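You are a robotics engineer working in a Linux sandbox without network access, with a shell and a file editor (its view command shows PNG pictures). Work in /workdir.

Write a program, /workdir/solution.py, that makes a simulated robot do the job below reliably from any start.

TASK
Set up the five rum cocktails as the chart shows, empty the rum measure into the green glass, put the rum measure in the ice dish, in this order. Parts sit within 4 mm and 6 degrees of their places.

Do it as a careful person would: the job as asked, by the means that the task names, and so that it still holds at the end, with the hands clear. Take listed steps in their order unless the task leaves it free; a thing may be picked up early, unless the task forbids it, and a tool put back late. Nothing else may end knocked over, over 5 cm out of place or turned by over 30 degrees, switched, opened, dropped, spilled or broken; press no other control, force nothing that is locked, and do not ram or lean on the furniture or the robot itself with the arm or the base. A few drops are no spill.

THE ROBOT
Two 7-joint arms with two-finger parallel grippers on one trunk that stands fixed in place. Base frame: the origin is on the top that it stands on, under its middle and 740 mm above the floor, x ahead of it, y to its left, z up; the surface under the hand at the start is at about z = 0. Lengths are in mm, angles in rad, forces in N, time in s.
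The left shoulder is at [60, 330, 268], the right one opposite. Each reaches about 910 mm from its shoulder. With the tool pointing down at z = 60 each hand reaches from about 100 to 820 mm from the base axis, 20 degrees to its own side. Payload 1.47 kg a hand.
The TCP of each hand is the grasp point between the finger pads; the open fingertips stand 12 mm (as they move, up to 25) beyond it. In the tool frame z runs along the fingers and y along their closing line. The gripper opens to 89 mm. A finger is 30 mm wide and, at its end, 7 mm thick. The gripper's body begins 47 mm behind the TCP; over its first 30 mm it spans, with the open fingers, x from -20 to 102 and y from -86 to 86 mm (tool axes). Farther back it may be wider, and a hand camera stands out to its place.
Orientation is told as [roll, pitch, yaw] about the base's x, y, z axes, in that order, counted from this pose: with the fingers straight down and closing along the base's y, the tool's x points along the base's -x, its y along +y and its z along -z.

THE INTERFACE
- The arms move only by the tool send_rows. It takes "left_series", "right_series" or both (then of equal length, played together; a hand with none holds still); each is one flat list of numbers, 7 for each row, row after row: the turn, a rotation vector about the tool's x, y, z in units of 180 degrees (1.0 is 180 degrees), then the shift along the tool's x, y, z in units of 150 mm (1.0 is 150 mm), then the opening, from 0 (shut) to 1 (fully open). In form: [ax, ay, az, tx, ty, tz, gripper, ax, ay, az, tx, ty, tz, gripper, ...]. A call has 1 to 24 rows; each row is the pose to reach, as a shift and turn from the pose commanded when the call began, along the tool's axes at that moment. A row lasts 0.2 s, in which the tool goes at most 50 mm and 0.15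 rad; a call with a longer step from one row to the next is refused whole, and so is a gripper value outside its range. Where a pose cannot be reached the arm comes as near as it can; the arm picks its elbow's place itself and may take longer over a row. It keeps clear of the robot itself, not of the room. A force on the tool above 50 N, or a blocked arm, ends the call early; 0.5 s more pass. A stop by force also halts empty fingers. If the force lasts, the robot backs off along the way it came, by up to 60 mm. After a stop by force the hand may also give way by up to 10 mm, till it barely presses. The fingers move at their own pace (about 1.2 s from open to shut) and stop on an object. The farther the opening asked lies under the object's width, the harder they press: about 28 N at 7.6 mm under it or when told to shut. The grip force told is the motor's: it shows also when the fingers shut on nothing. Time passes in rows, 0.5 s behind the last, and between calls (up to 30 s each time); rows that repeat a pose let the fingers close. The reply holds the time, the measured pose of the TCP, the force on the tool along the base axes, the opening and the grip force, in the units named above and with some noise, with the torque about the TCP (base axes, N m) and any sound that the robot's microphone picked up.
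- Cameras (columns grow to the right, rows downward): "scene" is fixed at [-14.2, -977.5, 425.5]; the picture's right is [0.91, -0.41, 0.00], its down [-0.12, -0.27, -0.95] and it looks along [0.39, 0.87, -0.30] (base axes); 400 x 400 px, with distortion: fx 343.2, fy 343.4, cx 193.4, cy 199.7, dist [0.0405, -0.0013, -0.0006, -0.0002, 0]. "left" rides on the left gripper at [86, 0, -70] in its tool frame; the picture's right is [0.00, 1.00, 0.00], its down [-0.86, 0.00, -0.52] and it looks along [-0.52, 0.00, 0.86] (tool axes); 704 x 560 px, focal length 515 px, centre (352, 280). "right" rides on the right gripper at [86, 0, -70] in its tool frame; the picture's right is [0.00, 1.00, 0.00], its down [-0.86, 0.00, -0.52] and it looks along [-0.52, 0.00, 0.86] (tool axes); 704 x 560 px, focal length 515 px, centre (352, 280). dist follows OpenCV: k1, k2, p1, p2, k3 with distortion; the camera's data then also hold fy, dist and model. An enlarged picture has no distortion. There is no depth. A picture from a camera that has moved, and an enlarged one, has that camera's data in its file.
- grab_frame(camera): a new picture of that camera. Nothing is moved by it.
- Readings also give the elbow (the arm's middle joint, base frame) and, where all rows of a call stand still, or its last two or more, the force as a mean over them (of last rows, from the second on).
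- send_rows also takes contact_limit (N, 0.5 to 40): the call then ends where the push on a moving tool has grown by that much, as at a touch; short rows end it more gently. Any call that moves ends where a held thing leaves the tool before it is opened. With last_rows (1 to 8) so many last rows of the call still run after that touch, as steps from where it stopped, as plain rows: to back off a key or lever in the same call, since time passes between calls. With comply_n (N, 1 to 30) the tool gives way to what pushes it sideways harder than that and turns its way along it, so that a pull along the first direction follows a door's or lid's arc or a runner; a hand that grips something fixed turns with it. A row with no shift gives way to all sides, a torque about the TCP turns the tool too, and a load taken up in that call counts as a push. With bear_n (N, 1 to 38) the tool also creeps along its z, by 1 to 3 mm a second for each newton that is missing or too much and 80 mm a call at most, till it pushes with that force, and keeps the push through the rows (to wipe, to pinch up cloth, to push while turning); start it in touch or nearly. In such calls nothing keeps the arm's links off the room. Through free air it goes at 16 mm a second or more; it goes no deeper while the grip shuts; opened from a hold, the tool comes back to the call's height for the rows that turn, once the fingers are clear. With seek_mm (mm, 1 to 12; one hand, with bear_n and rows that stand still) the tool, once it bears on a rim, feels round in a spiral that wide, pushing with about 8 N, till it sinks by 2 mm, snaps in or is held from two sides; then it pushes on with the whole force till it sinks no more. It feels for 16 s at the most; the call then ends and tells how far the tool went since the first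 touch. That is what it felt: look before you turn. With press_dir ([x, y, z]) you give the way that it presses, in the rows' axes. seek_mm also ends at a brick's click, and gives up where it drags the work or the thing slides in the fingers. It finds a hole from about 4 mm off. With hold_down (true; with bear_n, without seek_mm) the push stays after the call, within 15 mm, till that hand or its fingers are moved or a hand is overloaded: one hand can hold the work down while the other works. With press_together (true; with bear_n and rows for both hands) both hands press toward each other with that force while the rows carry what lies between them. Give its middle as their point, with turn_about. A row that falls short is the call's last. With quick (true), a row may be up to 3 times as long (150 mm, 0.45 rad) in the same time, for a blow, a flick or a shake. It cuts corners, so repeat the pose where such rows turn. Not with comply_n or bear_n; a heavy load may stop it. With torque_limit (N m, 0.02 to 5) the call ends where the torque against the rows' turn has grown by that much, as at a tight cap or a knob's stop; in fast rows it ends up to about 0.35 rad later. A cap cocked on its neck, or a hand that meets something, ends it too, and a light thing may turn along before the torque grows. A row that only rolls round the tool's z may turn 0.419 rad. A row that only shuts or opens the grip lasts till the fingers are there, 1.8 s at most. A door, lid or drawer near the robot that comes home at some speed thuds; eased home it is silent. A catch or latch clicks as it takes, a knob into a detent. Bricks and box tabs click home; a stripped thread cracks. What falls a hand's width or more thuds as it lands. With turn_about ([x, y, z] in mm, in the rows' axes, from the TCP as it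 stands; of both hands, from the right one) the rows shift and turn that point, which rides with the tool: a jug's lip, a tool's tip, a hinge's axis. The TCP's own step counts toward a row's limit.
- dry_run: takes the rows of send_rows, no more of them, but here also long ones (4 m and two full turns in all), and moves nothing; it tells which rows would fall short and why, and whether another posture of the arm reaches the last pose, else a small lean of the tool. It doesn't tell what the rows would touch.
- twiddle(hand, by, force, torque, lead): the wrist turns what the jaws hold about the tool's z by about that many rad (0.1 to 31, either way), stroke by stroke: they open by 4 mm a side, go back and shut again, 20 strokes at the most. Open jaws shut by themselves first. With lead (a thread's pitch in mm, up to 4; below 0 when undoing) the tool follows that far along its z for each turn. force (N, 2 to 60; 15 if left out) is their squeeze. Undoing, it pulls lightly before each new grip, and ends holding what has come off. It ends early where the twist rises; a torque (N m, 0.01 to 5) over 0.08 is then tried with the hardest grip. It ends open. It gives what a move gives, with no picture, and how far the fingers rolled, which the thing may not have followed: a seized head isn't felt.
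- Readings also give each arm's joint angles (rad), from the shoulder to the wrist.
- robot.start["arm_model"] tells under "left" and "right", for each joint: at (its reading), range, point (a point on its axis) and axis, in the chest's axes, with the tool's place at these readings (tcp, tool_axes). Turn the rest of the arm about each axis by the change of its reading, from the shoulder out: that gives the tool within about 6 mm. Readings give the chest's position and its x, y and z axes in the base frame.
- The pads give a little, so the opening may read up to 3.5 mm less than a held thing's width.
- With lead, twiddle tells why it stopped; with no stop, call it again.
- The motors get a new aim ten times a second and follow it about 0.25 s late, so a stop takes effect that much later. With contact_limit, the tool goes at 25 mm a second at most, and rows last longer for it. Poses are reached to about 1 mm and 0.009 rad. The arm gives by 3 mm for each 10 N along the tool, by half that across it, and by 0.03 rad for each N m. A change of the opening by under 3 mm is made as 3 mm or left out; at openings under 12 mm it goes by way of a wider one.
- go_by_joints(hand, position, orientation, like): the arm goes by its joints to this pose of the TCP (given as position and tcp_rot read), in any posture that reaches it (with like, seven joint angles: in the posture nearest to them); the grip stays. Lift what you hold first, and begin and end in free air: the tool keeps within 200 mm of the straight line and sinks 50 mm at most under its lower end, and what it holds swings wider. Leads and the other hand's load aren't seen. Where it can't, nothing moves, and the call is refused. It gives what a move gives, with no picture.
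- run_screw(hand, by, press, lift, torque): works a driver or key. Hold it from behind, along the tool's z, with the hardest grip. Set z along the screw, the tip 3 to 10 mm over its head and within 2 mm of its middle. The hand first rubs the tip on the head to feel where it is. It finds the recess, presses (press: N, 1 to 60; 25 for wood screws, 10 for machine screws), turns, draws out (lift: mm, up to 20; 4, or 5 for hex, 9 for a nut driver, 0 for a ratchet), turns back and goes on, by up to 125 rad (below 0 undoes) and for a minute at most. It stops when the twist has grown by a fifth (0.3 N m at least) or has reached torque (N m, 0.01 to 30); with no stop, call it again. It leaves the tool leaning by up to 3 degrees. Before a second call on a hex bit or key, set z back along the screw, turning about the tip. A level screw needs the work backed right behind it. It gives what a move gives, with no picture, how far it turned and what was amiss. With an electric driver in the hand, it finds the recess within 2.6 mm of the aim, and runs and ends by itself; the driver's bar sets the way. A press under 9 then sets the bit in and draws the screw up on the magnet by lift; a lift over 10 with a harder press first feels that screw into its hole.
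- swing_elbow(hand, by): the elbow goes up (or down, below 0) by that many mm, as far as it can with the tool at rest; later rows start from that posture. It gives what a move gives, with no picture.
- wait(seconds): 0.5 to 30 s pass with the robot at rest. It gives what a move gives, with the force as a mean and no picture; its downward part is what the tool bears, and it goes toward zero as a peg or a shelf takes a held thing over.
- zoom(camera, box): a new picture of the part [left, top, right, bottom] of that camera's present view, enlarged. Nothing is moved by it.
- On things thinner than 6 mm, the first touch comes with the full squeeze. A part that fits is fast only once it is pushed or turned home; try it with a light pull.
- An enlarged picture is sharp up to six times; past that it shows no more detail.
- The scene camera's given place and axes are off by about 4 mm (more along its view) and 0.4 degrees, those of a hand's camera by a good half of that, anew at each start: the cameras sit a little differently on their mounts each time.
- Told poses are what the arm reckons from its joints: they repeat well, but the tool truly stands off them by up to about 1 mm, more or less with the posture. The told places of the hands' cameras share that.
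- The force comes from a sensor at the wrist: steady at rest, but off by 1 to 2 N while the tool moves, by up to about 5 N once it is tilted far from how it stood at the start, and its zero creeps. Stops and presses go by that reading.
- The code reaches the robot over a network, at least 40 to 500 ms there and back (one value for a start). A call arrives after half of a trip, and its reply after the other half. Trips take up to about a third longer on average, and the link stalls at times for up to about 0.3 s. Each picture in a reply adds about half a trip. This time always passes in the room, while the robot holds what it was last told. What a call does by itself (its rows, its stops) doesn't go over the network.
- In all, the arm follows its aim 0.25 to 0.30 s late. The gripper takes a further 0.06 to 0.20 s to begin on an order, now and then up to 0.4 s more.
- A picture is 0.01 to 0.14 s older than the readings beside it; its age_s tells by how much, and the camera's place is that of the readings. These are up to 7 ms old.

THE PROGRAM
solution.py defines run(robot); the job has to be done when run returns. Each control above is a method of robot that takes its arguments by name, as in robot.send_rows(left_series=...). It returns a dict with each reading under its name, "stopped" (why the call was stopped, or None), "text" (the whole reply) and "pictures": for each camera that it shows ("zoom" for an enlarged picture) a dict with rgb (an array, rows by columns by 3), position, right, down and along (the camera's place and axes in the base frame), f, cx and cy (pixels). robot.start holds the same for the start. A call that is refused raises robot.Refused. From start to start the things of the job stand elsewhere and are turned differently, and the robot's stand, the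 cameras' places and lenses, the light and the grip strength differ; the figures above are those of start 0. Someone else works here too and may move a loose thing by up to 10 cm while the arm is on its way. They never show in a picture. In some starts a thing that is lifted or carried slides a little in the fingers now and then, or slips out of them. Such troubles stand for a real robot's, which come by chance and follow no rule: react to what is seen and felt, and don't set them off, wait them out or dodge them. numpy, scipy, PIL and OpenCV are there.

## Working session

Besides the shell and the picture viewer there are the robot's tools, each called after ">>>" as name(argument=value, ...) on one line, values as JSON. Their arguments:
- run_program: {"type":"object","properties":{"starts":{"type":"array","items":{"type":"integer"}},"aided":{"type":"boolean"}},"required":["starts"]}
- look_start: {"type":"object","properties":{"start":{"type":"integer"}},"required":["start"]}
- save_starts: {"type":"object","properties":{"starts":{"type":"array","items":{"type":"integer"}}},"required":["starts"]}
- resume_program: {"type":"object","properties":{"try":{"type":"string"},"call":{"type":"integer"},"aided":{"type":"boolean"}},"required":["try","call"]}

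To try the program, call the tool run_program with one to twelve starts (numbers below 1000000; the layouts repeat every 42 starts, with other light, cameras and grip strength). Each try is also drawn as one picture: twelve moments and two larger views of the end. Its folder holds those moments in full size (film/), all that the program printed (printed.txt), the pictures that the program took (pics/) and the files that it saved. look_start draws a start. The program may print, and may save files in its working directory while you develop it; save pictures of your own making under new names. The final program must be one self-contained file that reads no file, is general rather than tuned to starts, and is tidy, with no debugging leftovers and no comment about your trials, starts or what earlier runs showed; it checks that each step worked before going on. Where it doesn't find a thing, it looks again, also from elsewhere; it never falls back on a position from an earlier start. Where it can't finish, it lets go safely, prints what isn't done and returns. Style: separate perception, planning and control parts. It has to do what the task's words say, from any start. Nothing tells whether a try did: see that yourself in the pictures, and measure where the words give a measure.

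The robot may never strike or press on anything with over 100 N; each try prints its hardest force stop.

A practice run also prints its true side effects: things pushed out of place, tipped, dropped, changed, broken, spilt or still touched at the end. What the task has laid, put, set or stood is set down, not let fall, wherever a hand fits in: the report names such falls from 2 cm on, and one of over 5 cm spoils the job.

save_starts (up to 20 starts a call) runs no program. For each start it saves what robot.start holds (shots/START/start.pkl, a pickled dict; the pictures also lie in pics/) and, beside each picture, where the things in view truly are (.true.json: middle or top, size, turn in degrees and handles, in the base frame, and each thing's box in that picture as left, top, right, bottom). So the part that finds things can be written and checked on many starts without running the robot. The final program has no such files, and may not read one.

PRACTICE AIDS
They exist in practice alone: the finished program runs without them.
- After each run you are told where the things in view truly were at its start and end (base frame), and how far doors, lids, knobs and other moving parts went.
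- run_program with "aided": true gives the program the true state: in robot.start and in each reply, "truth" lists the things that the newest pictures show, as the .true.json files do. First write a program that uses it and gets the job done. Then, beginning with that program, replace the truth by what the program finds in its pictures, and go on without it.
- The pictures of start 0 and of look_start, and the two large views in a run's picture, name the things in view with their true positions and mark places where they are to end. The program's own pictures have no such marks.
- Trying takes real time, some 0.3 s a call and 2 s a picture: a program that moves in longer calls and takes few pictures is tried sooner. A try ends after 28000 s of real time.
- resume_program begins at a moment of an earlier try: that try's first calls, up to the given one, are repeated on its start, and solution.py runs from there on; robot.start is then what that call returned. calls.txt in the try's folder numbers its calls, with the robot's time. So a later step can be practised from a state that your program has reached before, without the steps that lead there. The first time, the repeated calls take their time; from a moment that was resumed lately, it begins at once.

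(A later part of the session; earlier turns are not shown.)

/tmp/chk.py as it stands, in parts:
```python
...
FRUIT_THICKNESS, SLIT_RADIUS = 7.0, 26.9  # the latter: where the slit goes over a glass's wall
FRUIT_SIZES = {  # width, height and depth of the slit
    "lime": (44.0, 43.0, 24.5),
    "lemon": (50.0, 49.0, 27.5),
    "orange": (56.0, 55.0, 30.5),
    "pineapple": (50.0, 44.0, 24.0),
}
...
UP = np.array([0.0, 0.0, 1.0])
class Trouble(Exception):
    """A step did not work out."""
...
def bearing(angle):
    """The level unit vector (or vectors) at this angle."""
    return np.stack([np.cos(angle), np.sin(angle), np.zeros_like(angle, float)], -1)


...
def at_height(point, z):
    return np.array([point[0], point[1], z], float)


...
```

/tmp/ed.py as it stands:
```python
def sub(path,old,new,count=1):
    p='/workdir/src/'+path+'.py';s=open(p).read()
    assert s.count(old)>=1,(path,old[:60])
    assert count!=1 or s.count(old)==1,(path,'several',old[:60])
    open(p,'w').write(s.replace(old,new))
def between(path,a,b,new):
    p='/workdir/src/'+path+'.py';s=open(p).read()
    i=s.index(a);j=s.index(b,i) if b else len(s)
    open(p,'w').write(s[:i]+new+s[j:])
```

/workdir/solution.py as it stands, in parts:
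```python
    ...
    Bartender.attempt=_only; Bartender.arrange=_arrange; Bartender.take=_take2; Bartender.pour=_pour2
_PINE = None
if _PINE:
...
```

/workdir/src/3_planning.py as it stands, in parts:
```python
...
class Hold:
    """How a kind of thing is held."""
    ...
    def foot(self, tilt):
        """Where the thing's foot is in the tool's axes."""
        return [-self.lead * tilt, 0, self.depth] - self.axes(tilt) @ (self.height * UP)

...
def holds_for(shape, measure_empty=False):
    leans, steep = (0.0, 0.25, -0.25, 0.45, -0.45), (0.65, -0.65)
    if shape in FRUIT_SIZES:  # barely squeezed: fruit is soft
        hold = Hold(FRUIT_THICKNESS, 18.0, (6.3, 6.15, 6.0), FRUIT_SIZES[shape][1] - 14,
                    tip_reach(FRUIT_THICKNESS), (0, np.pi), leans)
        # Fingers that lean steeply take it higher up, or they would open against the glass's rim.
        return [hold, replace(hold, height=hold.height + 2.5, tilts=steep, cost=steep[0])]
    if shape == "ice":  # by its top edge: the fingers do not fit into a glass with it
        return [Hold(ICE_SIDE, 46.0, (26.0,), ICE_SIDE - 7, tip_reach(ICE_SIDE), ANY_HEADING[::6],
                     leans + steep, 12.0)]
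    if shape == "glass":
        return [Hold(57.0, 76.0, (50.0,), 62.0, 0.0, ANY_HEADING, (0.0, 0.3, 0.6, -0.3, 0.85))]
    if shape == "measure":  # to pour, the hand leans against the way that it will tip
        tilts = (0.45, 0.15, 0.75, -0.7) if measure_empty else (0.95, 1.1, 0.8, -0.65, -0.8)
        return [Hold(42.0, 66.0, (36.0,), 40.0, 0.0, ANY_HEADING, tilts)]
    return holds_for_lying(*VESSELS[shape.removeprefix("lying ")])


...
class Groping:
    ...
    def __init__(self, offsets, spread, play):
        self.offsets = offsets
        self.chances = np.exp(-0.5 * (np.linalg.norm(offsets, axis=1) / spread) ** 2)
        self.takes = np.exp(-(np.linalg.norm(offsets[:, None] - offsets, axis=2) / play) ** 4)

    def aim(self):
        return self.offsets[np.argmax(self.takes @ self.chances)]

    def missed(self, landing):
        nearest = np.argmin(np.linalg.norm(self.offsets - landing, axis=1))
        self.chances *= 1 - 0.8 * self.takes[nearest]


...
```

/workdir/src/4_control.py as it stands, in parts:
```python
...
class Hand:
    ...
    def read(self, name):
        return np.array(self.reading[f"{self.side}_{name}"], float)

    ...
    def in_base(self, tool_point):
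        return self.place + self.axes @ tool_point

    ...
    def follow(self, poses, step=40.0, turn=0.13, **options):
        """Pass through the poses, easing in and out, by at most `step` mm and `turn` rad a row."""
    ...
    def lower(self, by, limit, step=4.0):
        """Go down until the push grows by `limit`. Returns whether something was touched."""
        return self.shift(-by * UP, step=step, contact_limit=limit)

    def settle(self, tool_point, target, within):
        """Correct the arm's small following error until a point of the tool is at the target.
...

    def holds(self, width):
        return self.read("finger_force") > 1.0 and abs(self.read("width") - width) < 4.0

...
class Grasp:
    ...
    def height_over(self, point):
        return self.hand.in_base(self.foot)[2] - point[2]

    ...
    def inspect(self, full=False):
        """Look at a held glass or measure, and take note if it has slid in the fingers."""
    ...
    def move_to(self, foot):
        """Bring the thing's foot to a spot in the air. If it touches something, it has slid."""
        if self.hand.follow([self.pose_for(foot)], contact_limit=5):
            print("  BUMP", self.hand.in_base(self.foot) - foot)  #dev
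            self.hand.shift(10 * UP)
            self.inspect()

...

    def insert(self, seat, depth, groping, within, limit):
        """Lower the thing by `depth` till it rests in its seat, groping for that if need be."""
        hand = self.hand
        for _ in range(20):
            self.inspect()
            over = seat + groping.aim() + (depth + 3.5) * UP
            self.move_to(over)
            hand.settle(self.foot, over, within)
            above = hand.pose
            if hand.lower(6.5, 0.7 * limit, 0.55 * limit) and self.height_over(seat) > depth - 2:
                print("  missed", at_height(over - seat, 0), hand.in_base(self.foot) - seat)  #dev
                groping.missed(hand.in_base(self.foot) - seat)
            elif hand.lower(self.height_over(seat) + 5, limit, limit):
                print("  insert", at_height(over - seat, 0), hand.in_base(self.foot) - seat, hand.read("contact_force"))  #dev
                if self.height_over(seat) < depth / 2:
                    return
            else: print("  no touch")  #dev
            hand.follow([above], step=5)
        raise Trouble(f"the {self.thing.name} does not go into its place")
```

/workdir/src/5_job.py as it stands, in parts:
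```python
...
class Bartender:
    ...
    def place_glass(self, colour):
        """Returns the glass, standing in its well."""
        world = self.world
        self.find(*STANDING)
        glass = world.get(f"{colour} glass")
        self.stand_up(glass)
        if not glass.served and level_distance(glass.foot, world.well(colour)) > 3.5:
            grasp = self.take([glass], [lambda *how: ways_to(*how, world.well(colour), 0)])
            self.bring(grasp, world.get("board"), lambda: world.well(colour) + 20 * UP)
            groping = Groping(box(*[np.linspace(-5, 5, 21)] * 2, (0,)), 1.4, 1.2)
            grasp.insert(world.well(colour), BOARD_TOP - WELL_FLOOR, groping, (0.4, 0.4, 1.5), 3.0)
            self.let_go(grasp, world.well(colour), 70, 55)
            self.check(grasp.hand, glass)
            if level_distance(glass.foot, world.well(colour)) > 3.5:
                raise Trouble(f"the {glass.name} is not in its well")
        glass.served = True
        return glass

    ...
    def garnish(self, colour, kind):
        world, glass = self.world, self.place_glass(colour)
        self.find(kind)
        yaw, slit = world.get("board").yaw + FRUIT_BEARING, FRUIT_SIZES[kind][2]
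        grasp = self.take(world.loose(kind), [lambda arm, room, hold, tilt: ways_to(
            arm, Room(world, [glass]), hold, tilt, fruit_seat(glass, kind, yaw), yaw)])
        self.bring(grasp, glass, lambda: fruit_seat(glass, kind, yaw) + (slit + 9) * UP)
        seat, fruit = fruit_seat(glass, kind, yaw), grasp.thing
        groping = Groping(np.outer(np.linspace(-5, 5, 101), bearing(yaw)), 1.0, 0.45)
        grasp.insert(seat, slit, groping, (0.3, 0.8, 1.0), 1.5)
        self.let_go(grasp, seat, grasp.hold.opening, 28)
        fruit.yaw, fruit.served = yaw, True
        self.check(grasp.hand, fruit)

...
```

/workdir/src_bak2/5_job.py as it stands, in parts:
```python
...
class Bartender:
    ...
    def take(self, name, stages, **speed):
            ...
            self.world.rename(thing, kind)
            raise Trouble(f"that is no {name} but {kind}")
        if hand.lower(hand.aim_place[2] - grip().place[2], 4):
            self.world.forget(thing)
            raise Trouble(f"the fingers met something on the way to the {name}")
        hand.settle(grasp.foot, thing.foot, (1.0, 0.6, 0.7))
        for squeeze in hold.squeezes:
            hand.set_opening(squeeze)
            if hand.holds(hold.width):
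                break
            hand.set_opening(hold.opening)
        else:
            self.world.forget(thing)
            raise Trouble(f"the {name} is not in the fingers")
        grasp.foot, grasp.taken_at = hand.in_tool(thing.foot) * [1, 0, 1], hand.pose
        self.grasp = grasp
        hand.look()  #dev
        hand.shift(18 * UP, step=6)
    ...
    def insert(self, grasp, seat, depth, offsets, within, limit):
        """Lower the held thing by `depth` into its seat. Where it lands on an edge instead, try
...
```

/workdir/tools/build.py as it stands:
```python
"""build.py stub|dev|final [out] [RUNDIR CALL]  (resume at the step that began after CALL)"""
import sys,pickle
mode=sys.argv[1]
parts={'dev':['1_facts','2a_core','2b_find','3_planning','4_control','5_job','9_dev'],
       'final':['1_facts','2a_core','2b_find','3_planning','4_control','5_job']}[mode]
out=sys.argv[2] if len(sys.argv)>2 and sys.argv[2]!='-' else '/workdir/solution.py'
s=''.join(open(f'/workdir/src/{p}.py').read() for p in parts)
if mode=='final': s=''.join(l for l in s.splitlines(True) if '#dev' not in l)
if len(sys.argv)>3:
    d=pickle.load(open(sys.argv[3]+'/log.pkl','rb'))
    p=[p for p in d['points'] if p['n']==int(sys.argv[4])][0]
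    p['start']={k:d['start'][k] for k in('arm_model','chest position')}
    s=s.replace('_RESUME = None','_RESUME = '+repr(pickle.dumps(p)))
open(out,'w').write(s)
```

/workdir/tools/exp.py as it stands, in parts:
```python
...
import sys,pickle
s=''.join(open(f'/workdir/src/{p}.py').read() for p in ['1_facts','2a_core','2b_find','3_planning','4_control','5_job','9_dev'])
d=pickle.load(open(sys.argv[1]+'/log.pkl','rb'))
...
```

```bash
cd /workdir && grep -h -E "SQ|EXC" runs/076_*/log.txt | sed -E 's/^\[[0-9]+\] SQ //'
```

```text
left lime 0.0 6.3:2.8,2.7,2.9 6.3:2.9,2.7,3.0 6.15:2.6,3.3,3.1 6.15:2.8,3.5,3.3 6.15:3.8,2.9,2.7 6.08:3.1,3.3,3.7 6.08:3.2,3.7,3.2 6.08:3.4,3.5,3.4 6.03:3.4,3.5,3.3 6.03:3.3,3.4,3.1 6.0:3.2,3.6,3.5 6.0:3.3,3.4,3.7 5.9:3.3,3.6,2.4
left pineapple 0.0 6.3:0.2,0.0,0.0 6.3:0.7,1.1,1.2 6.15:2.3,2.1,2.2 6.15:2.5,2.1,2.2 6.15:2.3,2.5,2.3 6.08:1.9,2.5,2.2 6.08:2.5,2.4,2.9 6.08:2.2,2.3,2.1 6.03:2.3,2.4,2.5 6.03:2.4,2.8,2.2 6.0:19.4,19.4,19.4
left orange 0.0 6.3:1.9,2.3,2.0 6.3:2.1,2.2,2.3 6.15:2.3,2.2,1.6 6.15:2.4,2.0,2.5 6.15:2.7,2.4,2.2 6.08:1.9,2.7,2.7 6.08:2.4,2.2,2.2 6.08:2.1,2.5,2.3 6.03:2.8,2.4,1.9 6.03:2.6,2.0,2.4 6.0:3.5,3.7,3.9 6.0:3.5,3.5,3.2 5.9:3.7,3.1,4.2
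right lime 0.0 6.3:2.6,2.6,2.5 6.3:3.0,2.5,2.1 6.15:2.4,2.4,1.7 6.15:2.0,2.1,2.5 6.15:2.1,3.0,2.4 6.08:2.0,2.7,2.1 6.08:2.2,2.1,2.3 6.08:2.4,2.5,2.2 6.03:2.6,2.1,2.4 6.03:2.7,2.2,2.4 6.0:2.8,2.3,2.3 6.0:2.1,2.8,2.6 5.9:2.2,2.6,3.0
right pineapple 0.0 6.3:2.6,2.5,2.4 6.3:2.4,3.1,2.5 6.15:2.5,2.1,2.4 6.15:2.3,2.4,2.5 6.15:2.4,2.3,2.5 6.08:2.6,2.3,2.3 6.08:2.4,2.2,2.4 6.08:2.2,2.8,2.4 6.03:2.5,2.6,2.3 6.03:2.1,2.9,2.3 6.0:2.1,2.3,3.3 6.0:2.1,2.9,2.2 5.9:2.5,2.4,2.7
right orange 0.0 6.3:2.5,2.9,2.2 6.3:2.7,2.1,3.1 6.15:2.2,2.9,2.8 6.15:2.3,2.4,2.2 6.15:2.3,2.7,2.4 6.08:2.5,2.3,2.7 6.08:2.4,2.1,2.1 6.08:2.1,2.3,2.6 6.03:2.7,2.5,2.6 6.03:2.5,2.6,2.5 6.0:2.2,2.4,1.9 6.0:2.6,1.9,2.2 5.9:2.1,2.7,2.6
left lime 0.45 6.3:2.4,2.3,2.5 6.3:3.2,2.7,3.3 6.15:2.4,2.8,3.3 6.15:2.9,2.8,3.0 6.15:3.1,2.8,3.1 6.08:2.5,2.9,2.2 6.08:3.4,3.1,2.9 6.08:2.5,3.0,2.9 6.03:2.8,3.5,3.5 6.03:3.6,3.8,3.6 6.0:3.6,3.3,3.9 6.0:3.8,3.4,4.1 5.9:4.3,3.3,3.7
left pineapple 0.45 6.3:4.4,3.7,3.5 6.3:3.2,3.2,4.1 6.15:3.9,2.8,3.3 6.15:4.0,3.7,3.5 6.15:3.1,3.3,3.5 6.08:3.4,2.9,3.6 6.08:3.1,3.3,3.8 6.08:3.8,3.0,3.6 6.03:3.8,3.0,3.8 6.03:3.6,4.1,3.5 6.0:3.7,3.5,3.9 6.0:3.2,3.9,3.4 5.9:3.4,3.7,3.5
right orange 0.0 6.3:1.7,1.3,1.5 6.3:2.5,2.6,2.3 6.15:2.4,2.4,3.2 6.15:2.6,2.5,3.1 6.15:2.6,3.2,3.5 6.08:2.7,2.5,2.8 6.08:2.4,3.1,2.6 6.08:3.0,3.0,2.3 6.03:2.5,2.7,2.8 6.03:2.8,3.0,3.0 6.0:2.7,3.2,3.1 6.0:3.1,2.4,2.3 5.9:2.8,3.4,3.1
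left lime 0.25 6.3:3.4,2.7,3.5 6.3:2.9,3.0,3.1 6.15:2.6,3.1,2.6 6.15:3.0,3.1,2.6 6.15:2.2,3.1,2.9 6.08:2.6,2.2,2.9 6.08:2.8,2.6,2.8 6.08:2.7,2.5,2.7 6.03:2.9,3.1,2.8 6.03:2.8,3.0,3.3 6.0:2.8,2.2,2.8 6.0:2.7,2.6,2.9 5.9:2.9,2.9,3.0
right pineapple -0.65 6.3:3.3,3.0,3.0 6.3:3.5,3.6,3.4 6.15:4.0,3.2,3.5 6.15:3.7,3.5,3.8 6.15:3.5,3.5,3.7 6.08:3.2,4.0,3.7 6.08:3.9,3.1,2.9 6.08:3.9,3.8,3.7 6.03:3.3,3.7,3.9 6.03:3.6,4.0,3.2 6.0:3.9,3.5,3.7 6.0:3.9,3.9,3.9 5.9:3.3,3.3,3.3
right orange 0.0 6.3:3.9,3.6,3.2 6.3:0.0,0.0,0.0 6.15:1.4,1.9,1.8 6.15:2.4,2.6,2.6 6.15:3.1,2.9,2.4 6.08:3.0,2.9,2.6 6.08:2.5,2.7,2.9 6.08:3.0,2.3,3.3 6.03:2.9,3.1,3.1 6.03:2.8,2.7,2.5 6.0:2.5,3.0,3.1 6.0:2.9,2.8,3.0 5.9:2.4,2.5,2.8
right lime 0.0 6.3:0.0,0.1,0.0 6.3:1.8,1.6,2.1 6.15:2.4,2.7,2.6 6.15:2.8,3.5,2.9 6.15:2.4,3.4,2.7 6.08:2.5,3.2,2.5 6.08:2.8,3.0,2.6 6.08:2.9,2.9,3.5 6.03:2.8,2.7,2.7 6.03:2.7,3.0,2.4 6.0:21.3,21.1,21.1
right pineapple 0.0 6.3:2.8,2.2,3.0 6.3:2.6,3.2,2.7 6.15:3.0,2.6,2.5 6.15:2.8,2.9,2.4 6.15:3.4,2.4,2.9 6.08:2.3,2.7,2.3 6.08:2.9,3.0,3.0 6.08:2.8,2.6,2.6 6.03:2.7,2.7,3.1 6.03:3.5,2.4,2.9 6.0:22.1,21.8,22.1
right orange 0.0 6.3:2.5,2.8,2.5 6.3:2.7,3.1,2.3 6.15:3.3,3.2,3.3 6.15:2.7,2.6,2.7 6.15:3.1,2.8,2.7 6.08:2.9,2.5,3.0 6.08:2.3,3.1,2.4 6.08:3.2,2.8,3.2 6.03:2.7,2.8,2.2 6.03:2.8,2.7,2.7 6.0:21.3,21.0,21.3
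```

```bash
cd /workdir && cat > /tmp/gs.py <<'E'
import numpy as np,itertools
x=np.linspace(-5,5,101)
def sim(prior,play,k,true_play,n=12,N=1500):
    rng=np.random.default_rng(0);H=[]
    T=np.exp(-(np.abs(x[:,None]-x)/play)**4)
    for i in range(N):
        wide=i%3==0
        t=rng.normal(0,1.8 if wide else .6); c=prior.copy()
        for h in range(n):
            l=x[np.argmax(T@c)]+rng.normal(0,.3)
            if abs(l+rng.normal(0,.15)-t)<true_play and rng.random()<.93: break
            c*=1-k*T[np.argmin(abs(x-l))]
        else: h=n
        H.append(h)
    H=np.array(H);w=H[::3];r=np.r_[H[1::3],H[2::3]]
    return f'{r.mean():.2f}/{(r>=n).mean():.3f} wide {w.mean():.2f}/{(w>=n).mean():.3f}'
for name,p in dict(g1=np.exp(-.5*x**2),g15=np.exp(-.5*(x/1.5)**2),e1=np.exp(-abs(x)/1.0),e13=np.exp(-abs(x)/1.3),c=1/(1+x**2)).items():
    for play,k in((.45,.8),(.6,.8),(.6,.9)):
        print(name,play,k,'|',sim(p,play,k,.45),'|',sim(p,play,k,.7))
E
python3 /tmp/gs.py
```

```text
g1 0.45 0.8 | 1.42/0.004 wide 4.65/0.178 | 0.66/0.000 wide 3.69/0.148
g1 0.6 0.8 | 1.65/0.019 wide 4.50/0.174 | 0.62/0.000 wide 3.56/0.118
g1 0.6 0.9 | 1.74/0.020 wide 4.30/0.130 | 0.62/0.000 wide 3.25/0.084
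g15 0.45 0.8 | 1.64/0.018 wide 4.36/0.138 | 0.65/0.001 wide 3.37/0.104
g15 0.6 0.8 | 2.00/0.022 wide 4.23/0.136 | 0.71/0.003 wide 3.06/0.048
g15 0.6 0.9 | 2.17/0.035 wide 4.03/0.102 | 0.74/0.003 wide 2.90/0.046
e1 0.45 0.8 | 1.33/0.008 wide 4.95/0.176 | 0.59/0.000 wide 3.48/0.090
e1 0.6 0.8 | 1.64/0.026 wide 4.49/0.136 | 0.71/0.002 wide 2.95/0.044
e1 0.6 0.9 | 1.88/0.032 wide 3.93/0.084 | 0.63/0.000 wide 2.91/0.034
e13 0.45 0.8 | 1.42/0.014 wide 4.43/0.128 | 0.72/0.003 wide 3.22/0.056
e13 0.6 0.8 | 1.84/0.031 wide 4.49/0.108 | 0.64/0.000 wide 2.90/0.046
e13 0.6 0.9 | 2.10/0.048 wide 4.30/0.110 | 0.63/0.003 wide 2.96/0.038
c 0.45 0.8 | 1.40/0.010 wide 4.56/0.132 | 0.70/0.001 wide 3.40/0.086
c 0.6 0.8 | 1.72/0.023 wide 4.22/0.120 | 0.63/0.002 wide 3.11/0.028
c 0.6 0.9 | 1.98/0.049 wide 4.38/0.128 | 0.60/0.001 wide 3.08/0.034
```

```bash
cd /workdir && cat /tmp/slips.py | head -30; python3 /tmp/slips.py 2>&1 | tail -50 | cut -c1-170
```

```text
import glob,pickle,numpy as np
for run in sorted(glob.glob('/workdir/runs/0[2-9]*_start*')):
    try: d=pickle.load(open(run+'/log.pkl','rb'))
    except Exception: continue
    L=d['log']
    for i,e in enumerate(L):
        if e.get('stopped') and 'left the tool' in e['stopped']:
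            side='left' if '(left' in e['stopped'] else 'right'
            pts=[p for p in d['points'] if p['n']<=e['n']]
            last=open(run+'/log.txt').read().strip().split('\n')[-2][:40]
            print(run.split('/')[-1],pts[-1]['key'][0],*pts[-1]['key'][1][:1],'|',[s[0] for s in e['stack'] if s[0] not in('g','attempt','serve','run','send','follow','_only','<lambda>','_lose')][1:],np.round(e[side+'_position']),last)
027_start15 place_glass orange | ['bring', 'go_on', 'travel'] [275.  -5. 190.] [515] Not done: put the orange glass on 
027_start33 add_rum | ['bring', 'go_on', 'travel'] [316. 182. 194.] [482] All done.
031_start15 place_glass orange | ['bring', 'go_on', 'go_on', 'travel'] [272.  -6. 190.] [216] All done.
033_start31 place_glass green | ['take', 'rise'] [ 348. -224.  191.] [603] All done.
041_start15 place_glass red | ['take', 'rise'] [432. 147. 190.] [206] Not done: put the red glass on the
043_start52 place_glass yellow | ['take', 'rise'] [ 365. -170.  190.] [535] All done.
045_start102 place_glass green | ['take', 'rise'] [391. -13. 189.] [533] All done.
045_start98 place_glass orange | ['take', 'rise'] [450.  41. 189.] [187] Not done: put the orange glass on 
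050_start308 place_glass yellow | ['take', 'rise'] [ 425. -290.  190.] [629] All done.
054_start320 add_ice green | ['lower_ice_into', 'bring', 'go_on', 'travel'] [326. 311. 190.] [648] All done.
054_start323 add_ice blue | ['lower_ice_into', 'bring', 'go_on', 'travel'] [330. 327. 189.] [546] All done.
067_start412 add_ice green | ['lower_ice_into', 'bring', 'go_on', 'travel'] [ 270. -146.  193.] [518] All done.
067_start414 place_glass green | ['take', 'rise'] [ 377. -113.  188.] [521] All done.
068_start9 place_glass green | ['_take2', 'take', 'rise'] [438. -29. 189.] [404] Not done: put the blue glass on th
068_start9 place_glass blue | ['_take2', 'take', 'rise'] [405. 122. 191.] [404] Not done: put the blue glass on th
069_start31 place_glass red | ['take', 'rise'] [308. -31. 191.] [546] All done.
070_start17 place_glass green | ['_take2', 'take', 'rise'] [440. 166. 190.] EXC _pour2:2387 < add_rum:2193 < attempt
070_start412 add_rum | ['_take2', 'take', 'rise'] [206. 264. 142.] [216] Not done: pour the rum and put the
071_start19 place_glass blue | ['_take2', 'take', 'rise'] [399. 210. 191.] [379] Not done: pour the rum and put the
071_start19 add_rum | ['_take2', 'take', 'rise'] [493. 168. 184.] [379] Not done: pour the rum and put the
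```

```bash
cd /workdir && cat > /tmp/e1.py <<'E'
import sys; sys.path.insert(0,'/tmp')
from ed import *
sub('3_planning','''    if shape in FRUIT_SIZES:  # barely squeezed: fruit is soft
        hold = Hold(FRUIT_THICKNESS, 18.0, (6.3, 6.15, 6.0), FRUIT_SIZES[shape][1] - 14,''','''    if shape in FRUIT_SIZES:  # it is soft, and from 1 mm under its width the jaws would dent it
        hold = Hold(FRUIT_THICKNESS, 18.0, (6.3, 6.2, 6.15, 6.1), FRUIT_SIZES[shape][1] - 14,''')
sub('3_planning','''        self.chances = np.exp(-0.5 * (np.linalg.norm(offsets, axis=1) / spread) ** 2)''','''        self.chances = np.exp(-np.linalg.norm(offsets, axis=1) / spread)''')
sub('3_planning','1 - 0.8 * self.takes','1 - 0.85 * self.takes')
sub('5_job','(0,)), 1.4, 1.2)','(0,)), 1.2, 1.2)')
sub('5_job','bearing(yaw)), 1.0, 0.45)','bearing(yaw)), 1.0, 0.55)')
sub('4_control','''    def holds(self, width):
        return self.read("finger_force") > 1.0 and abs(self.read("width") - width) < 4.0''','''    def holds(self, width, force=1.0):
        return self.read("finger_force") > force and abs(self.read("width") - width) < 4.0''')
sub('4_control','''            if hand.holds(hold.width):
                self.foot[[0, 2]]''','''            if hand.holds(hold.width, 1.0 if squeeze == hold.squeezes[-1] else 1.8):
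                self.foot[[0, 2]]''')
between('4_control','    def insert(self, seat',None,'''    def insert(self, seat, depth, groping, within, limit):
        """Lower the thing by `depth` till it rests in its seat, groping for that if need be.
        Each miss moves it a little in the fingers, and a jam half way down much more."""
        hand, patience = self.hand, 12
        while patience > 0:
            self.inspect()
            over = seat + groping.aim() + (depth + 3.5) * UP
            self.move_to(over)
            hand.settle(self.foot, over, within)
            above = hand.pose
            if hand.lower(6.5, 0.7 * limit, 0.55 * limit):
                print("  missed", at_height(over - seat, 0), hand.in_base(self.foot) - seat)  #dev
                groping.missed(hand.in_base(self.foot) - seat)
                patience -= 1
            else:
                touched = hand.lower(self.height_over(seat) + 5, limit, limit)
                print("  insert", at_height(over - seat, 0), hand.in_base(self.foot) - seat, hand.read("contact_force"), touched)  #dev
                if touched and self.height_over(seat) < 4.5:
                    return
                patience -= 4
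            hand.follow([above], step=5)
        raise Trouble(f"the {self.thing.name} does not go into its place")
''')
E
python3 /tmp/e1.py && sed -n '/def put_back/,/def stand_up/p' src/5_job.py
```

```text
    def put_back(self, grasp):
        """Set the held thing down on a resting place, or where it is if none is in reach."""
        hand, thing, support = grasp.hand, grasp.thing, 0.0
        room = Room(self.world, [thing])
        hand.rise(**GENTLY)
        grasp.inspect()
        can_stand = grasp.hold.can_stand(grasp.tilt)
        for goal in resting_places(hand.arm, self.world, thing, can_stand, hand.place):
            ways = ways_onto(hand.arm, room, grasp.hold, grasp.tilt, goal)
            if hand.travel(ways, room, **GENTLY):
                hand.follow([grasp.pose_on(goal).shifted(30 * UP)], contact_limit=5)
                hand.settle(grasp.foot, goal.foot + 25 * UP, (0.5, 0.5, 2))
                thing.yaw, thing.lean, support = goal.yaw, goal.lean, goal.foot[2]
                break
        hand.lower(hand.in_base(grasp.foot)[2] + 20, 2, 3)
        self.let_go(grasp, at_height(hand.in_base(grasp.foot), support), grasp.hold.opening, 50)

    def stand_up(self, vessel):
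```

```bash
cd /workdir && python3 tools/build.py dev && sed -i "s/^_PINE = None/_PINE = dict(bias=[6.0,6.0,2.5,0])/" solution.py && cat > /tmp/pine.sh <<'E'
for r in /workdir/runs/$1_*; do echo $r; awk '/== garnish/{p=1} /== stand/{p=0} p' $r/log.txt | grep -E "plan|BIAS| T |insert|Trouble|loc (pine|lime|lemon|orange \[)|EXC" | sed -E 's/^\[[0-9]+\] +//' | awk '/^T /{n++; last=$0; next} {if(n) print n-1" misses, last: "last; n=0; print}' | cut -c1-110; done
E
```

```text
(no output)
```

>>> run_program(starts=[422,3,10,17,24,31], aided=true)

```text
start 422: the program ran to its end; ended at 536 s after 354 calls; force stops 0; side effects: none; picture: runs/077_start422/film.png
truly, at the start (base frame, mm): tasting board middle [294.0, -44.0, 11.0], turned -91.0 degrees; green glass middle [438.0, -200.0, 41.0], turned -20.0 degrees; ice block middle [170.0, 395.0, 20.0], turned -84.0 degrees; lime wheel middle [252.0, -398.0, 27.0], turned -97.0 degrees; blue glass middle [449.0, 260.0, 41.0], turned -63.0 degrees; ice block middle [185.0, 337.0, 20.0], turned -77.0 degrees; lime wheel middle [184.0, -390.0, 27.0], turned -97.0 degrees; orange glass middle [454.0, -65.0, 41.0], turned -7.0 degrees; ice block middle [228.0, 410.0, 20.0], turned -70.0 degrees; orange wheel middle [319.0, -407.0, 33.0], turned -97.0 degrees; yellow glass middle [398.0, -359.0, 41.0], turned -86.0 degrees; pineapple wedge middle [218.0, -394.0, 27.0], turned -97.0 degrees; red glass middle [442.0, 125.0, 41.0], turned 178.0 degrees; lemon wheel middle [285.0, -402.0, 30.0], turned -97.0 degrees; rum measure middle [387.0, 363.0, 28.0], turned -97.0 degrees; dish top [206.0, 373.0, 4.0], turned -75.0 degrees
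truly, at the end (base frame, mm): tasting board middle [294.0, -44.0, 11.0], turned -91.0 degrees; green glass middle [438.0, -200.0, 41.0], turned -20.0 degrees; ice block middle [170.0, 395.0, 20.0], turned -84.0 degrees; lime wheel middle [252.0, -398.0, 27.0], turned -97.0 degrees; blue glass middle [449.0, 260.0, 41.0], turned -63.0 degrees; ice block middle [185.0, 337.0, 20.0], turned -77.0 degrees; lime wheel middle [184.0, -390.0, 27.0], turned -97.0 degrees; ice block middle [228.0, 410.0, 20.0], turned -70.0 degrees; orange wheel middle [319.0, -407.0, 33.0], turned -97.0 degrees; yellow glass middle [304.0, -137.0, 54.0], turned -11.0 degrees; pineapple wedge middle [316.0, -161.0, 93.0], turned 118.0 degrees; red glass middle [442.0, 125.0, 41.0], turned 178.0 degrees; lemon wheel middle [285.0, -402.0, 30.0], turned -97.0 degrees; rum measure middle [387.0, 363.0, 28.0], turned -97.0 degrees; dish top [206.0, 373.0, 4.0], turned -75.0 degrees; garnish rack middle [252.0, -398.0, 9.0], turned -97.0 degrees
[152] Trouble: the pineapple does not go into its place.
[253] Trouble: the pineapple does not go into its place.
[354] All done.

start 3: the program ran to its end; ended at 476 s after 332 calls; force stops 0; side effects: none; picture: runs/077_start3/film.png
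truly, at the start (base frame, mm): tasting board middle [216.0, 35.0, 11.0], turned -75.0 degrees; green glass middle [401.0, -151.0, 41.0], turned -71.0 degrees; ice block middle [325.0, 400.0, 20.0], turned 26.0 degrees; lime wheel middle [289.0, -316.0, 27.0], turned -85.0 degrees; blue glass middle [462.0, 299.0, 41.0], turned -180.0 degrees; ice block middle [374.0, 434.0, 20.0], turned 33.0 degrees; lime wheel middle [221.0, -321.0, 27.0], turned -85.0 degrees; orange glass middle [468.0, 10.0, 41.0], turned 158.0 degrees; ice block middle [291.0, 449.0, 20.0], turned 40.0 degrees; orange wheel middle [357.0, -310.0, 33.0], turned -85.0 degrees; yellow glass middle [484.0, -246.0, 41.0], turned -119.0 degrees; pineapple wedge middle [255.0, -319.0, 27.0], turned -85.0 degrees; red glass middle [417.0, 168.0, 41.0], turned -77.0 degrees; lemon wheel middle [323.0, -313.0, 30.0], turned -85.0 degrees; rum measure middle [501.0, 411.0, 28.0], turned 79.0 degrees; dish top [332.0, 441.0, 4.0], turned 35.0 degrees
truly, at the end (base frame, mm): tasting board middle [216.0, 35.0, 11.0], turned -75.0 degrees; green glass middle [401.0, -151.0, 41.0], turned -71.0 degrees; ice block middle [325.0, 400.0, 20.0], turned 26.0 degrees; lime wheel middle [289.0, -316.0, 27.0], turned -85.0 degrees; blue glass middle [462.0, 299.0, 41.0], turned -180.0 degrees; ice block middle [374.0, 434.0, 20.0], turned 33.0 degrees; lime wheel middle [221.0, -321.0, 27.0], turned -85.0 degrees; orange glass middle [468.0, 10.0, 41.0], turned 158.0 degrees; ice block middle [291.0, 449.0, 20.0], turned 40.0 degrees; orange wheel middle [357.0, -310.0, 33.0], turned -85.0 degrees; yellow glass middle [251.0, -52.0, 54.0], turned 136.0 degrees; pineapple wedge middle [269.0, -71.0, 93.0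], turned -46.0 degrees; red glass middle [417.0, 168.0, 41.0], turned -77.0 degrees; lemon wheel middle [323.0, -313.0, 30.0], turned -85.0 degrees; rum measure middle [501.0, 411.0, 28.0], turned 79.0 degrees; dish top [332.0, 441.0, 4.0], turned 35.0 degrees
[151] Trouble: the pineapple does not go into its place.
[247] Trouble: the pineapple does not go into its place.
[332] All done.

start 10: the program ran to its end; ended at 437 s after 321 calls; force stops 0; side effects: none; picture: runs/077_start10/film.png
truly, at the start (base frame, mm): tasting board middle [208.0, 14.0, 11.0], turned 80.0 degrees; green glass middle [478.0, -79.0, 41.0], turned 68.0 degrees; ice block middle [290.0, 471.0, 20.0], turned -24.0 degrees; lime wheel middle [432.0, -346.0, 27.0], turned -93.0 degrees; blue glass middle [408.0, 219.0, 41.0], turned 80.0 degrees; ice block middle [348.0, 456.0, 20.0], turned -17.0 degrees; lime wheel middle [364.0, -343.0, 27.0], turned -93.0 degrees; orange glass middle [374.0, 88.0, 41.0], turned 68.0 degrees; ice block middle [305.0, 529.0, 20.0], turned -10.0 degrees; orange wheel middle [500.0, -349.0, 33.0], turned -93.0 degrees; yellow glass middle [365.0, -170.0, 41.0], turned -73.0 degrees; pineapple wedge middle [398.0, -344.0, 27.0], turned -93.0 degrees; red glass middle [388.0, -28.0, 41.0], turned 2.0 degrees; lemon wheel middle [466.0, -347.0, 30.0], turned -93.0 degrees; rum measure middle [305.0, 350.0, 28.0], turned 20.0 degrees; dish top [327.0, 493.0, 4.0], turned -15.0 degrees
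truly, at the end (base frame, mm): tasting board middle [208.0, 14.0, 11.0], turned 80.0 degrees; green glass middle [478.0, -79.0, 41.0], turned 68.0 degrees; ice block middle [290.0, 471.0, 20.0], turned -24.0 degrees; lime wheel middle [432.0, -346.0, 27.0], turned -93.0 degrees; blue glass middle [408.0, 219.0, 41.0], turned 80.0 degrees; ice block middle [348.0, 456.0, 20.0], turned -17.0 degrees; lime wheel middle [364.0, -343.0, 27.0], turned -93.0 degrees; orange glass middle [374.0, 88.0, 41.0], turned 68.0 degrees; ice block middle [305.0, 529.0, 20.0], turned -10.0 degrees; orange wheel middle [500.0, -349.0, 33.0], turned -93.0 degrees; yellow glass middle [211.0, 107.0, 54.0], turned -28.0 degrees; pineapple wedge middle [202.0, 132.0, 93.0], turned -70.0 degrees; red glass middle [388.0, -28.0, 41.0], turned 2.0 degrees; lemon wheel middle [466.0, -347.0, 30.0], turned -93.0 degrees; rum measure middle [305.0, 350.0, 28.0], turned 20.0 degrees; dish top [327.0, 493.0, 4.0], turned -15.0 degrees
[150] Trouble: the pineapple does not go into its place.
[247] Trouble: the pineapple does not go into its place.
[321] All done.

start 17: the program ran to its end; ended at 483 s after 332 calls; force stops 0; side effects: none; picture: runs/077_start17/film.png
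truly, at the start (base frame, mm): tasting board middle [256.0, 111.0, 11.0], turned -91.0 degrees; green glass middle [441.0, 166.0, 41.0], turned 4.0 degrees; ice block middle [241.0, 539.0, 20.0], turned 40.0 degrees; lime wheel middle [202.0, -202.0, 27.0], turned -79.0 degrees; blue glass middle [386.0, 72.0, 41.0], turned 119.0 degrees; ice block middle [280.0, 585.0, 20.0], turned 47.0 degrees; lime wheel middle [135.0, -215.0, 27.0], turned -79.0 degrees; orange glass middle [388.0, -133.0, 41.0], turned -73.0 degrees; ice block middle [195.0, 578.0, 20.0], turned 54.0 degrees; orange wheel middle [269.0, -189.0, 33.0], turned -79.0 degrees; yellow glass middle [376.0, -322.0, 41.0], turned -176.0 degrees; pineapple wedge middle [168.0, -209.0, 27.0], turned -79.0 degrees; red glass middle [81.0, 197.0, 41.0], turned 115.0 degrees; lemon wheel middle [235.0, -196.0, 30.0], turned -79.0 degrees; rum measure middle [368.0, 315.0, 28.0], turned -123.0 degrees; dish top [238.0, 582.0, 4.0], turned 49.0 degrees
truly, at the end (base frame, mm): tasting board middle [256.0, 111.0, 11.0], turned -91.0 degrees; green glass middle [441.0, 166.0, 41.0], turned 4.0 degrees; ice block middle [241.0, 539.0, 20.0], turned 40.0 degrees; lime wheel middle [202.0, -202.0, 27.0], turned -79.0 degrees; blue glass middle [386.0, 72.0, 41.0], turned 119.0 degrees; ice block middle [280.0, 585.0, 20.0], turned 47.0 degrees; lime wheel middle [135.0, -215.0, 27.0], turned -79.0 degrees; orange glass middle [388.0, -133.0, 41.0], turned -73.0 degrees; orange wheel middle [269.0, -189.0, 33.0], turned -79.0 degrees; yellow glass middle [267.0, 18.0, 54.0], turned -116.0 degrees; pineapple wedge middle [280.0, -6.0, 93.0], turned -61.0 degrees; red glass middle [81.0, 197.0, 41.0], turned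 115.0 degrees; lemon wheel middle [235.0, -196.0, 30.0], turned -79.0 degrees; rum measure middle [368.0, 315.0, 28.0], turned -123.0 degrees; garnish rack middle [202.0, -202.0, 9.0], turned -79.0 degrees; leaflet middle [560.0, -232.0, 133.0], turned -97.0 degrees
[147] Trouble: the pineapple does not go into its place.
[234] Trouble: the pineapple does not go into its place.
[332] All done.

start 24: the program ran to its end; ended at 528 s after 314 calls; force stops 0; side effects: none; picture: runs/077_start24/film.png
truly, at the start (base frame, mm): tasting board middle [197.0, 17.0, 11.0], turned -87.0 degrees; green glass middle [451.0, -120.0, 41.0], turned 95.0 degrees; ice block middle [234.0, 362.0, 20.0], turned -34.0 degrees; lime wheel middle [295.0, -353.0, 27.0], turned -86.0 degrees; blue glass middle [446.0, 219.0, 41.0], turned -120.0 degrees; ice block middle [289.0, 337.0, 20.0], turned -27.0 degrees; lime wheel middle [227.0, -357.0, 27.0], turned -86.0 degrees; orange glass middle [419.0, -1.0, 41.0], turned -171.0 degrees; ice block middle [260.0, 417.0, 20.0], turned -20.0 degrees; orange wheel middle [363.0, -348.0, 33.0], turned -86.0 degrees; yellow glass middle [403.0, -226.0, 41.0], turned 84.0 degrees; pineapple wedge middle [261.0, -355.0, 27.0], turned -86.0 degrees; red glass middle [350.0, 97.0, 41.0], turned -79.0 degrees; lemon wheel middle [329.0, -350.0, 30.0], turned -86.0 degrees; rum measure middle [354.0, 245.0, 28.0], turned -9.0 degrees; dish top [274.0, 377.0, 4.0], turned -25.0 degrees
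truly, at the end (base frame, mm): tasting board middle [197.0, 17.0, 11.0], turned -87.0 degrees; green glass middle [451.0, -120.0, 41.0], turned 95.0 degrees; ice block middle [234.0, 362.0, 20.0], turned -34.0 degrees; lime wheel middle [295.0, -353.0, 27.0], turned -86.0 degrees; blue glass middle [446.0, 219.0, 41.0], turned -120.0 degrees; ice block middle [289.0, 337.0, 20.0], turned -27.0 degrees; lime wheel middle [227.0, -357.0, 27.0], turned -86.0 degrees; ice block middle [260.0, 417.0, 20.0], turned -20.0 degrees; orange wheel middle [363.0, -348.0, 33.0], turned -86.0 degrees; yellow glass middle [216.0, -75.0, 54.0], turned 69.0 degrees; pineapple wedge middle [230.0, -98.0, 93.0], turned -56.0 degrees; red glass middle [350.0, 97.0, 41.0], turned -79.0 degrees; lemon wheel middle [329.0, -350.0, 30.0], turned -86.0 degrees; rum measure middle [354.0, 245.0, 28.0], turned -9.0 degrees; dish top [274.0, 377.0, 4.0], turned -25.0 degrees; garnish rack middle [295.0, -353.0, 9.0], turned -86.0 degrees
[146] Trouble: the pineapple does not go into its place.
[245] Trouble: the pineapple does not go into its place.
[314] All done.

start 31: the program ran to its end; ended at 430 s after 305 calls; force stops 0; side effects: none; picture: runs/077_start31/film.png
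truly, at the start (base frame, mm): tasting board middle [184.0, -36.0, 11.0], turned 90.0 degrees; green glass middle [400.0, -236.0, 41.0], turned 38.0 degrees; ice block middle [223.0, 334.0, 20.0], turned 29.0 degrees; lime wheel middle [316.0, -443.0, 27.0], turned -124.0 degrees; blue glass middle [426.0, 72.0, 41.0], turned -130.0 degrees; ice block middle [270.0, 371.0, 20.0], turned 36.0 degrees; lime wheel middle [259.0, -405.0, 27.0], turned -124.0 degrees; orange glass middle [475.0, -66.0, 41.0], turned -98.0 degrees; ice block middle [186.0, 381.0, 20.0], turned 43.0 degrees; orange wheel middle [372.0, -481.0, 33.0], turned -124.0 degrees; yellow glass middle [478.0, -354.0, 41.0], turned 70.0 degrees; pineapple wedge middle [287.0, -424.0, 27.0], turned -124.0 degrees; red glass middle [307.0, -32.0, 41.0], turned 19.0 degrees; lemon wheel middle [344.0, -462.0, 30.0], turned -124.0 degrees; rum measure middle [300.0, 64.0, 28.0], turned 165.0 degrees; dish top [228.0, 376.0, 4.0], turned 38.0 degrees
truly, at the end (base frame, mm): tasting board middle [184.0, -36.0, 11.0], turned 90.0 degrees; green glass middle [400.0, -236.0, 41.0], turned 38.0 degrees; ice block middle [223.0, 334.0, 20.0], turned 29.0 degrees; blue glass middle [426.0, 72.0, 41.0], turned -130.0 degrees; ice block middle [270.0, 371.0, 20.0], turned 36.0 degrees; orange glass middle [475.0, -66.0, 41.0], turned -98.0 degrees; ice block middle [186.0, 381.0, 20.0], turned 43.0 degrees; orange wheel middle [372.0, -481.0, 33.0], turned -124.0 degrees; yellow glass middle [172.0, 54.0, 54.0], turned -61.0 degrees; pineapple wedge middle [158.0, 78.0, 93.0], turned -60.0 degrees; red glass middle [307.0, -32.0, 41.0], turned 19.0 degrees; rum measure middle [300.0, 64.0, 28.0], turned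 165.0 degrees; dish top [228.0, 376.0, 4.0], turned 38.0 degrees; ice dish middle [228.0, 376.0, 7.0], turned 38.0 degrees
[154] Trouble: the pineapple does not go into its place.
[256] Trouble: the pineapple does not go into its place.
[305] All done.
```

```bash
bash /tmp/pine.sh 077
```

```text
/workdir/runs/077_start10
plan right 0.0 2.02
loc pineapple [ 0.37 -0.49  0.01] 0.0 s0.74 m0.58 v1.00
loc pineapple [ 0.22 -0.14 -0.03] 0.0 s0.74 m0.46 v1.00
BIAS -6.0
12 misses, last: T -4.9 [([204.0, 127.0, 117.0], 1)] 1.9 6.7
Trouble: the pineapple does not go into its place.
plan right 0.0 1.93
loc pineapple [-0.08  0.21 -0.08] 0.0 s0.82 m0.53 v1.00
loc pineapple [0.47 0.19 0.19] 0.0 s0.76 m0.42 v1.00
BIAS -6.0
12 misses, last: T -2.2 [([203.0, 129.0, 117.0], 0)] 2.4 6.7
Trouble: the pineapple does not go into its place.
plan right 0.0 1.84
loc pineapple [-1.41  0.22 -0.01] 0.0 s0.64 m0.53 v1.00
loc pineapple [ 0.23 -0.31  0.13] 0.0 s0.72 m0.46 v1.00
BIAS -2.5
6 misses, last: T -4.2 [([204.0, 128.0, 117.0], 1)] 2.8 6.7
insert [-0.73  1.97  0.  ] [-1.18  2.55 -0.4 ] [-0.1 -0.5  0.4] True
loc pineapple [ 0.5  -1.07 -0.  ] 0.0 s0.66 m0.43 v1.00
/workdir/runs/077_start17
plan left 0.0 1.85
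loc pineapple [-0.24  0.08  0.08] 0.0 s0.63 m0.38 v1.00
loc pineapple [ 0.18 -0.26  0.3 ] 0.0 s0.86 m0.40 v1.00
BIAS 6.0
12 misses, last: T 3.8 [([282.0, -9.0, 117.0], 4)] 2.6 6.8
Trouble: the pineapple does not go into its place.
plan left 0.0 1.82
loc pineapple [0.1  0.99 0.04] 0.0 s0.76 m0.43 v1.00
loc pineapple [ 0.21 -0.78  0.25] 0.0 s0.81 m0.39 v1.00
BIAS 6.0
12 misses, last: T 4.0 [([282.0, -9.0, 117.0], 3)] 2.5 6.8
Trouble: the pineapple does not go into its place.
plan left 0.0 1.82
loc pineapple [-0.34  0.81  0.06] 0.0 s0.82 m0.42 v1.00
loc pineapple [ 0.16 -0.64  0.19] 0.0 s0.80 m0.44 v1.00
BIAS -2.5
11 misses, last: T -4.9 [([278.0, -1.0, 117.0], 1)] 2.5 6.8
insert [ 1.57 -2.79  0.  ] [ 1.38 -2.81 -0.8 ] [ 0.1  0.4 -0.9] True
loc pineapple [-0.36  0.95  0.15] 0.0 s0.67 m0.42 v1.00
/workdir/runs/077_start24
plan left 0.25 1.87
loc pineapple [-0.15  0.32  0.02] 0.0 s0.79 m0.49 v1.00
loc pineapple [ 0.43  0.03 -0.23] 0.0 s0.77 m0.47 v1.00
BIAS -6.0
12 misses, last: T -2.4 [([229.0, -95.0, 117.0], 1)] 2.6 6.6
Trouble: the pineapple does not go into its place.
plan left 0.25 1.87
loc pineapple [ 0.18  0.25 -0.01] 0.0 s0.72 m0.48 v1.00
loc pineapple [-0.2  -0.11 -0.01] 0.0 s0.79 m0.48 v1.00
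BIAS 6.0
12 misses, last: T 4.9 [([233.0, -101.0, 117.0], 3)] 2.5 6.6
Trouble: the pineapple does not go into its place.
plan left 0.25 1.87
loc pineapple [-0.72  0.2  -0.02] 0.0 s0.79 m0.48 v1.00
loc pineapple [ 0.07  0.48 -0.13] 0.0 s0.86 m0.43 v1.00
BIAS -2.5
5 misses, last: T -4.0 [([229.0, -94.0, 117.0], 0)] 2.8 6.6
insert [ 1.05 -1.58  0.  ] [ 0.65 -2.2   0.  ] [-0.3  0.1  0.7] True
loc pineapple [-0.3  -0.69  0.46] 0.0 s0.82 m0.44 v1.00
/workdir/runs/077_start3
plan left 0.0 2.09
loc pineapple [0.09 0.21 0.13] 0.0 s0.77 m0.52 v1.00
loc pineapple [0.63 0.05 0.04] 0.0 s0.77 m0.51 v1.00
BIAS 6.0
12 misses, last: T 6.1 [([273.0, -76.0, 117.0], 4)] 1.6 7.1
Trouble: the pineapple does not go into its place.
plan left 0.0 2.09
loc pineapple [-0.25  0.62 -0.04] 0.0 s0.56 m0.56 v1.00
loc pineapple [ 0.77 -0.26  0.08] 0.0 s0.72 m0.52 v1.00
BIAS -6.0
12 misses, last: T -5.5 [([265.0, -67.0, 117.0], 1)] 2.7 6.8
Trouble: the pineapple does not go into its place.
plan left 0.0 2.02
loc pineapple [-0.28  0.5   0.15] 0.0 s0.68 m0.54 v1.00
loc pineapple [0.82 0.11 0.16] 0.0 s0.70 m0.52 v1.00
BIAS -2.5
8 misses, last: T -1.7 [([268.0, -70.0, 117.0], 0)] 2.9 6.8
insert [ 1.75 -1.79  0.  ] [ 1.56 -1.83 -0.2 ] [-0.1 -0.3  0.2] True
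loc pineapple [-0.81  0.61 -0.03] 0.0 s0.73 m0.50 v1.00
/workdir/runs/077_start31
plan right 0.0 1.92
loc pineapple [ 0.01 -0.03  0.06] 0.0 s0.62 m0.42 v1.00
loc pineapple [0.52 0.48 0.4 ] 0.0 s0.74 m0.34 v1.00
BIAS 6.0
12 misses, last: T 5.2 [([155.0, 81.0, 117.0], 4)] 2.1 6.8
Trouble: the pineapple does not go into its place.
plan right 0.0 1.81
loc pineapple [-1.25 -0.68 -0.06] 0.0 s0.84 m0.42 v1.00
loc pineapple [0.26 0.39 0.29] 0.0 s0.86 m0.35 v1.00
BIAS -6.0
12 misses, last: T -3.4 [([160.0, 74.0, 117.0], 0)] 3.1 6.8
Trouble: the pineapple does not go into its place.
plan right 0.0 1.82
loc pineapple [-1.5   0.28  0.05] 0.0 s0.63 m0.42 v1.00
loc pineapple [0.37 0.33 0.34] 0.0 s0.74 m0.35 v1.00
BIAS 2.5
2 misses, last: T 3.4 [([157.0, 80.0, 117.0], 0)] 2.8 6.8
insert [ 0.51 -0.86  0.  ] [ 0.65 -1.26 -0.9 ] [-0.7 -0.5  0.9] True
loc pineapple [0.06 0.35 0.4 ] 0.0 s0.72 m0.42 v1.00
/workdir/runs/077_start422
plan right -0.65 1.34
loc pineapple [0.61 1.69 0.  ] 0.0 s0.63 m0.00 v0.34
loc pineapple [ 0.03 -1.29  0.59] 0.0 s0.73 m0.27 v1.00
BIAS -6.0
12 misses, last: T -8.8 [([312.0, -153.0, 117.0], 2)] 1.8 6.7
Trouble: the pineapple does not go into its place.
plan right -0.65 1.29
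loc pineapple [-0.08  0.48  0.09] 0.0 s0.61 m0.00 v0.33
loc pineapple [ 0.06 -1.06  0.82] 0.0 s0.74 m0.27 v1.00
BIAS 6.0
12 misses, last: T 7.9 [([321.0, -168.0, 117.0], 3)] 3.0 6.7
Trouble: the pineapple does not go into its place.
plan right -0.65 1.27
loc pineapple [-0.2   1.78  0.19] 0.0 s0.57 m0.00 v0.34
loc pineapple [ 0.05 -1.06  0.64] 0.0 s0.74 m0.28 v1.00
BIAS -2.5
10 misses, last: T -5.5 [([314.0, -155.0, 117.0], 2)] 2.2 6.7
insert [ 0.87 -1.58  0.  ] [ 0.45 -1.96  1.39] [ 0.2 -1.  -0.1] True
loc pineapple [-0.51 -0.62  0.56] 0.0 s0.85 m0.17 v1.00
```

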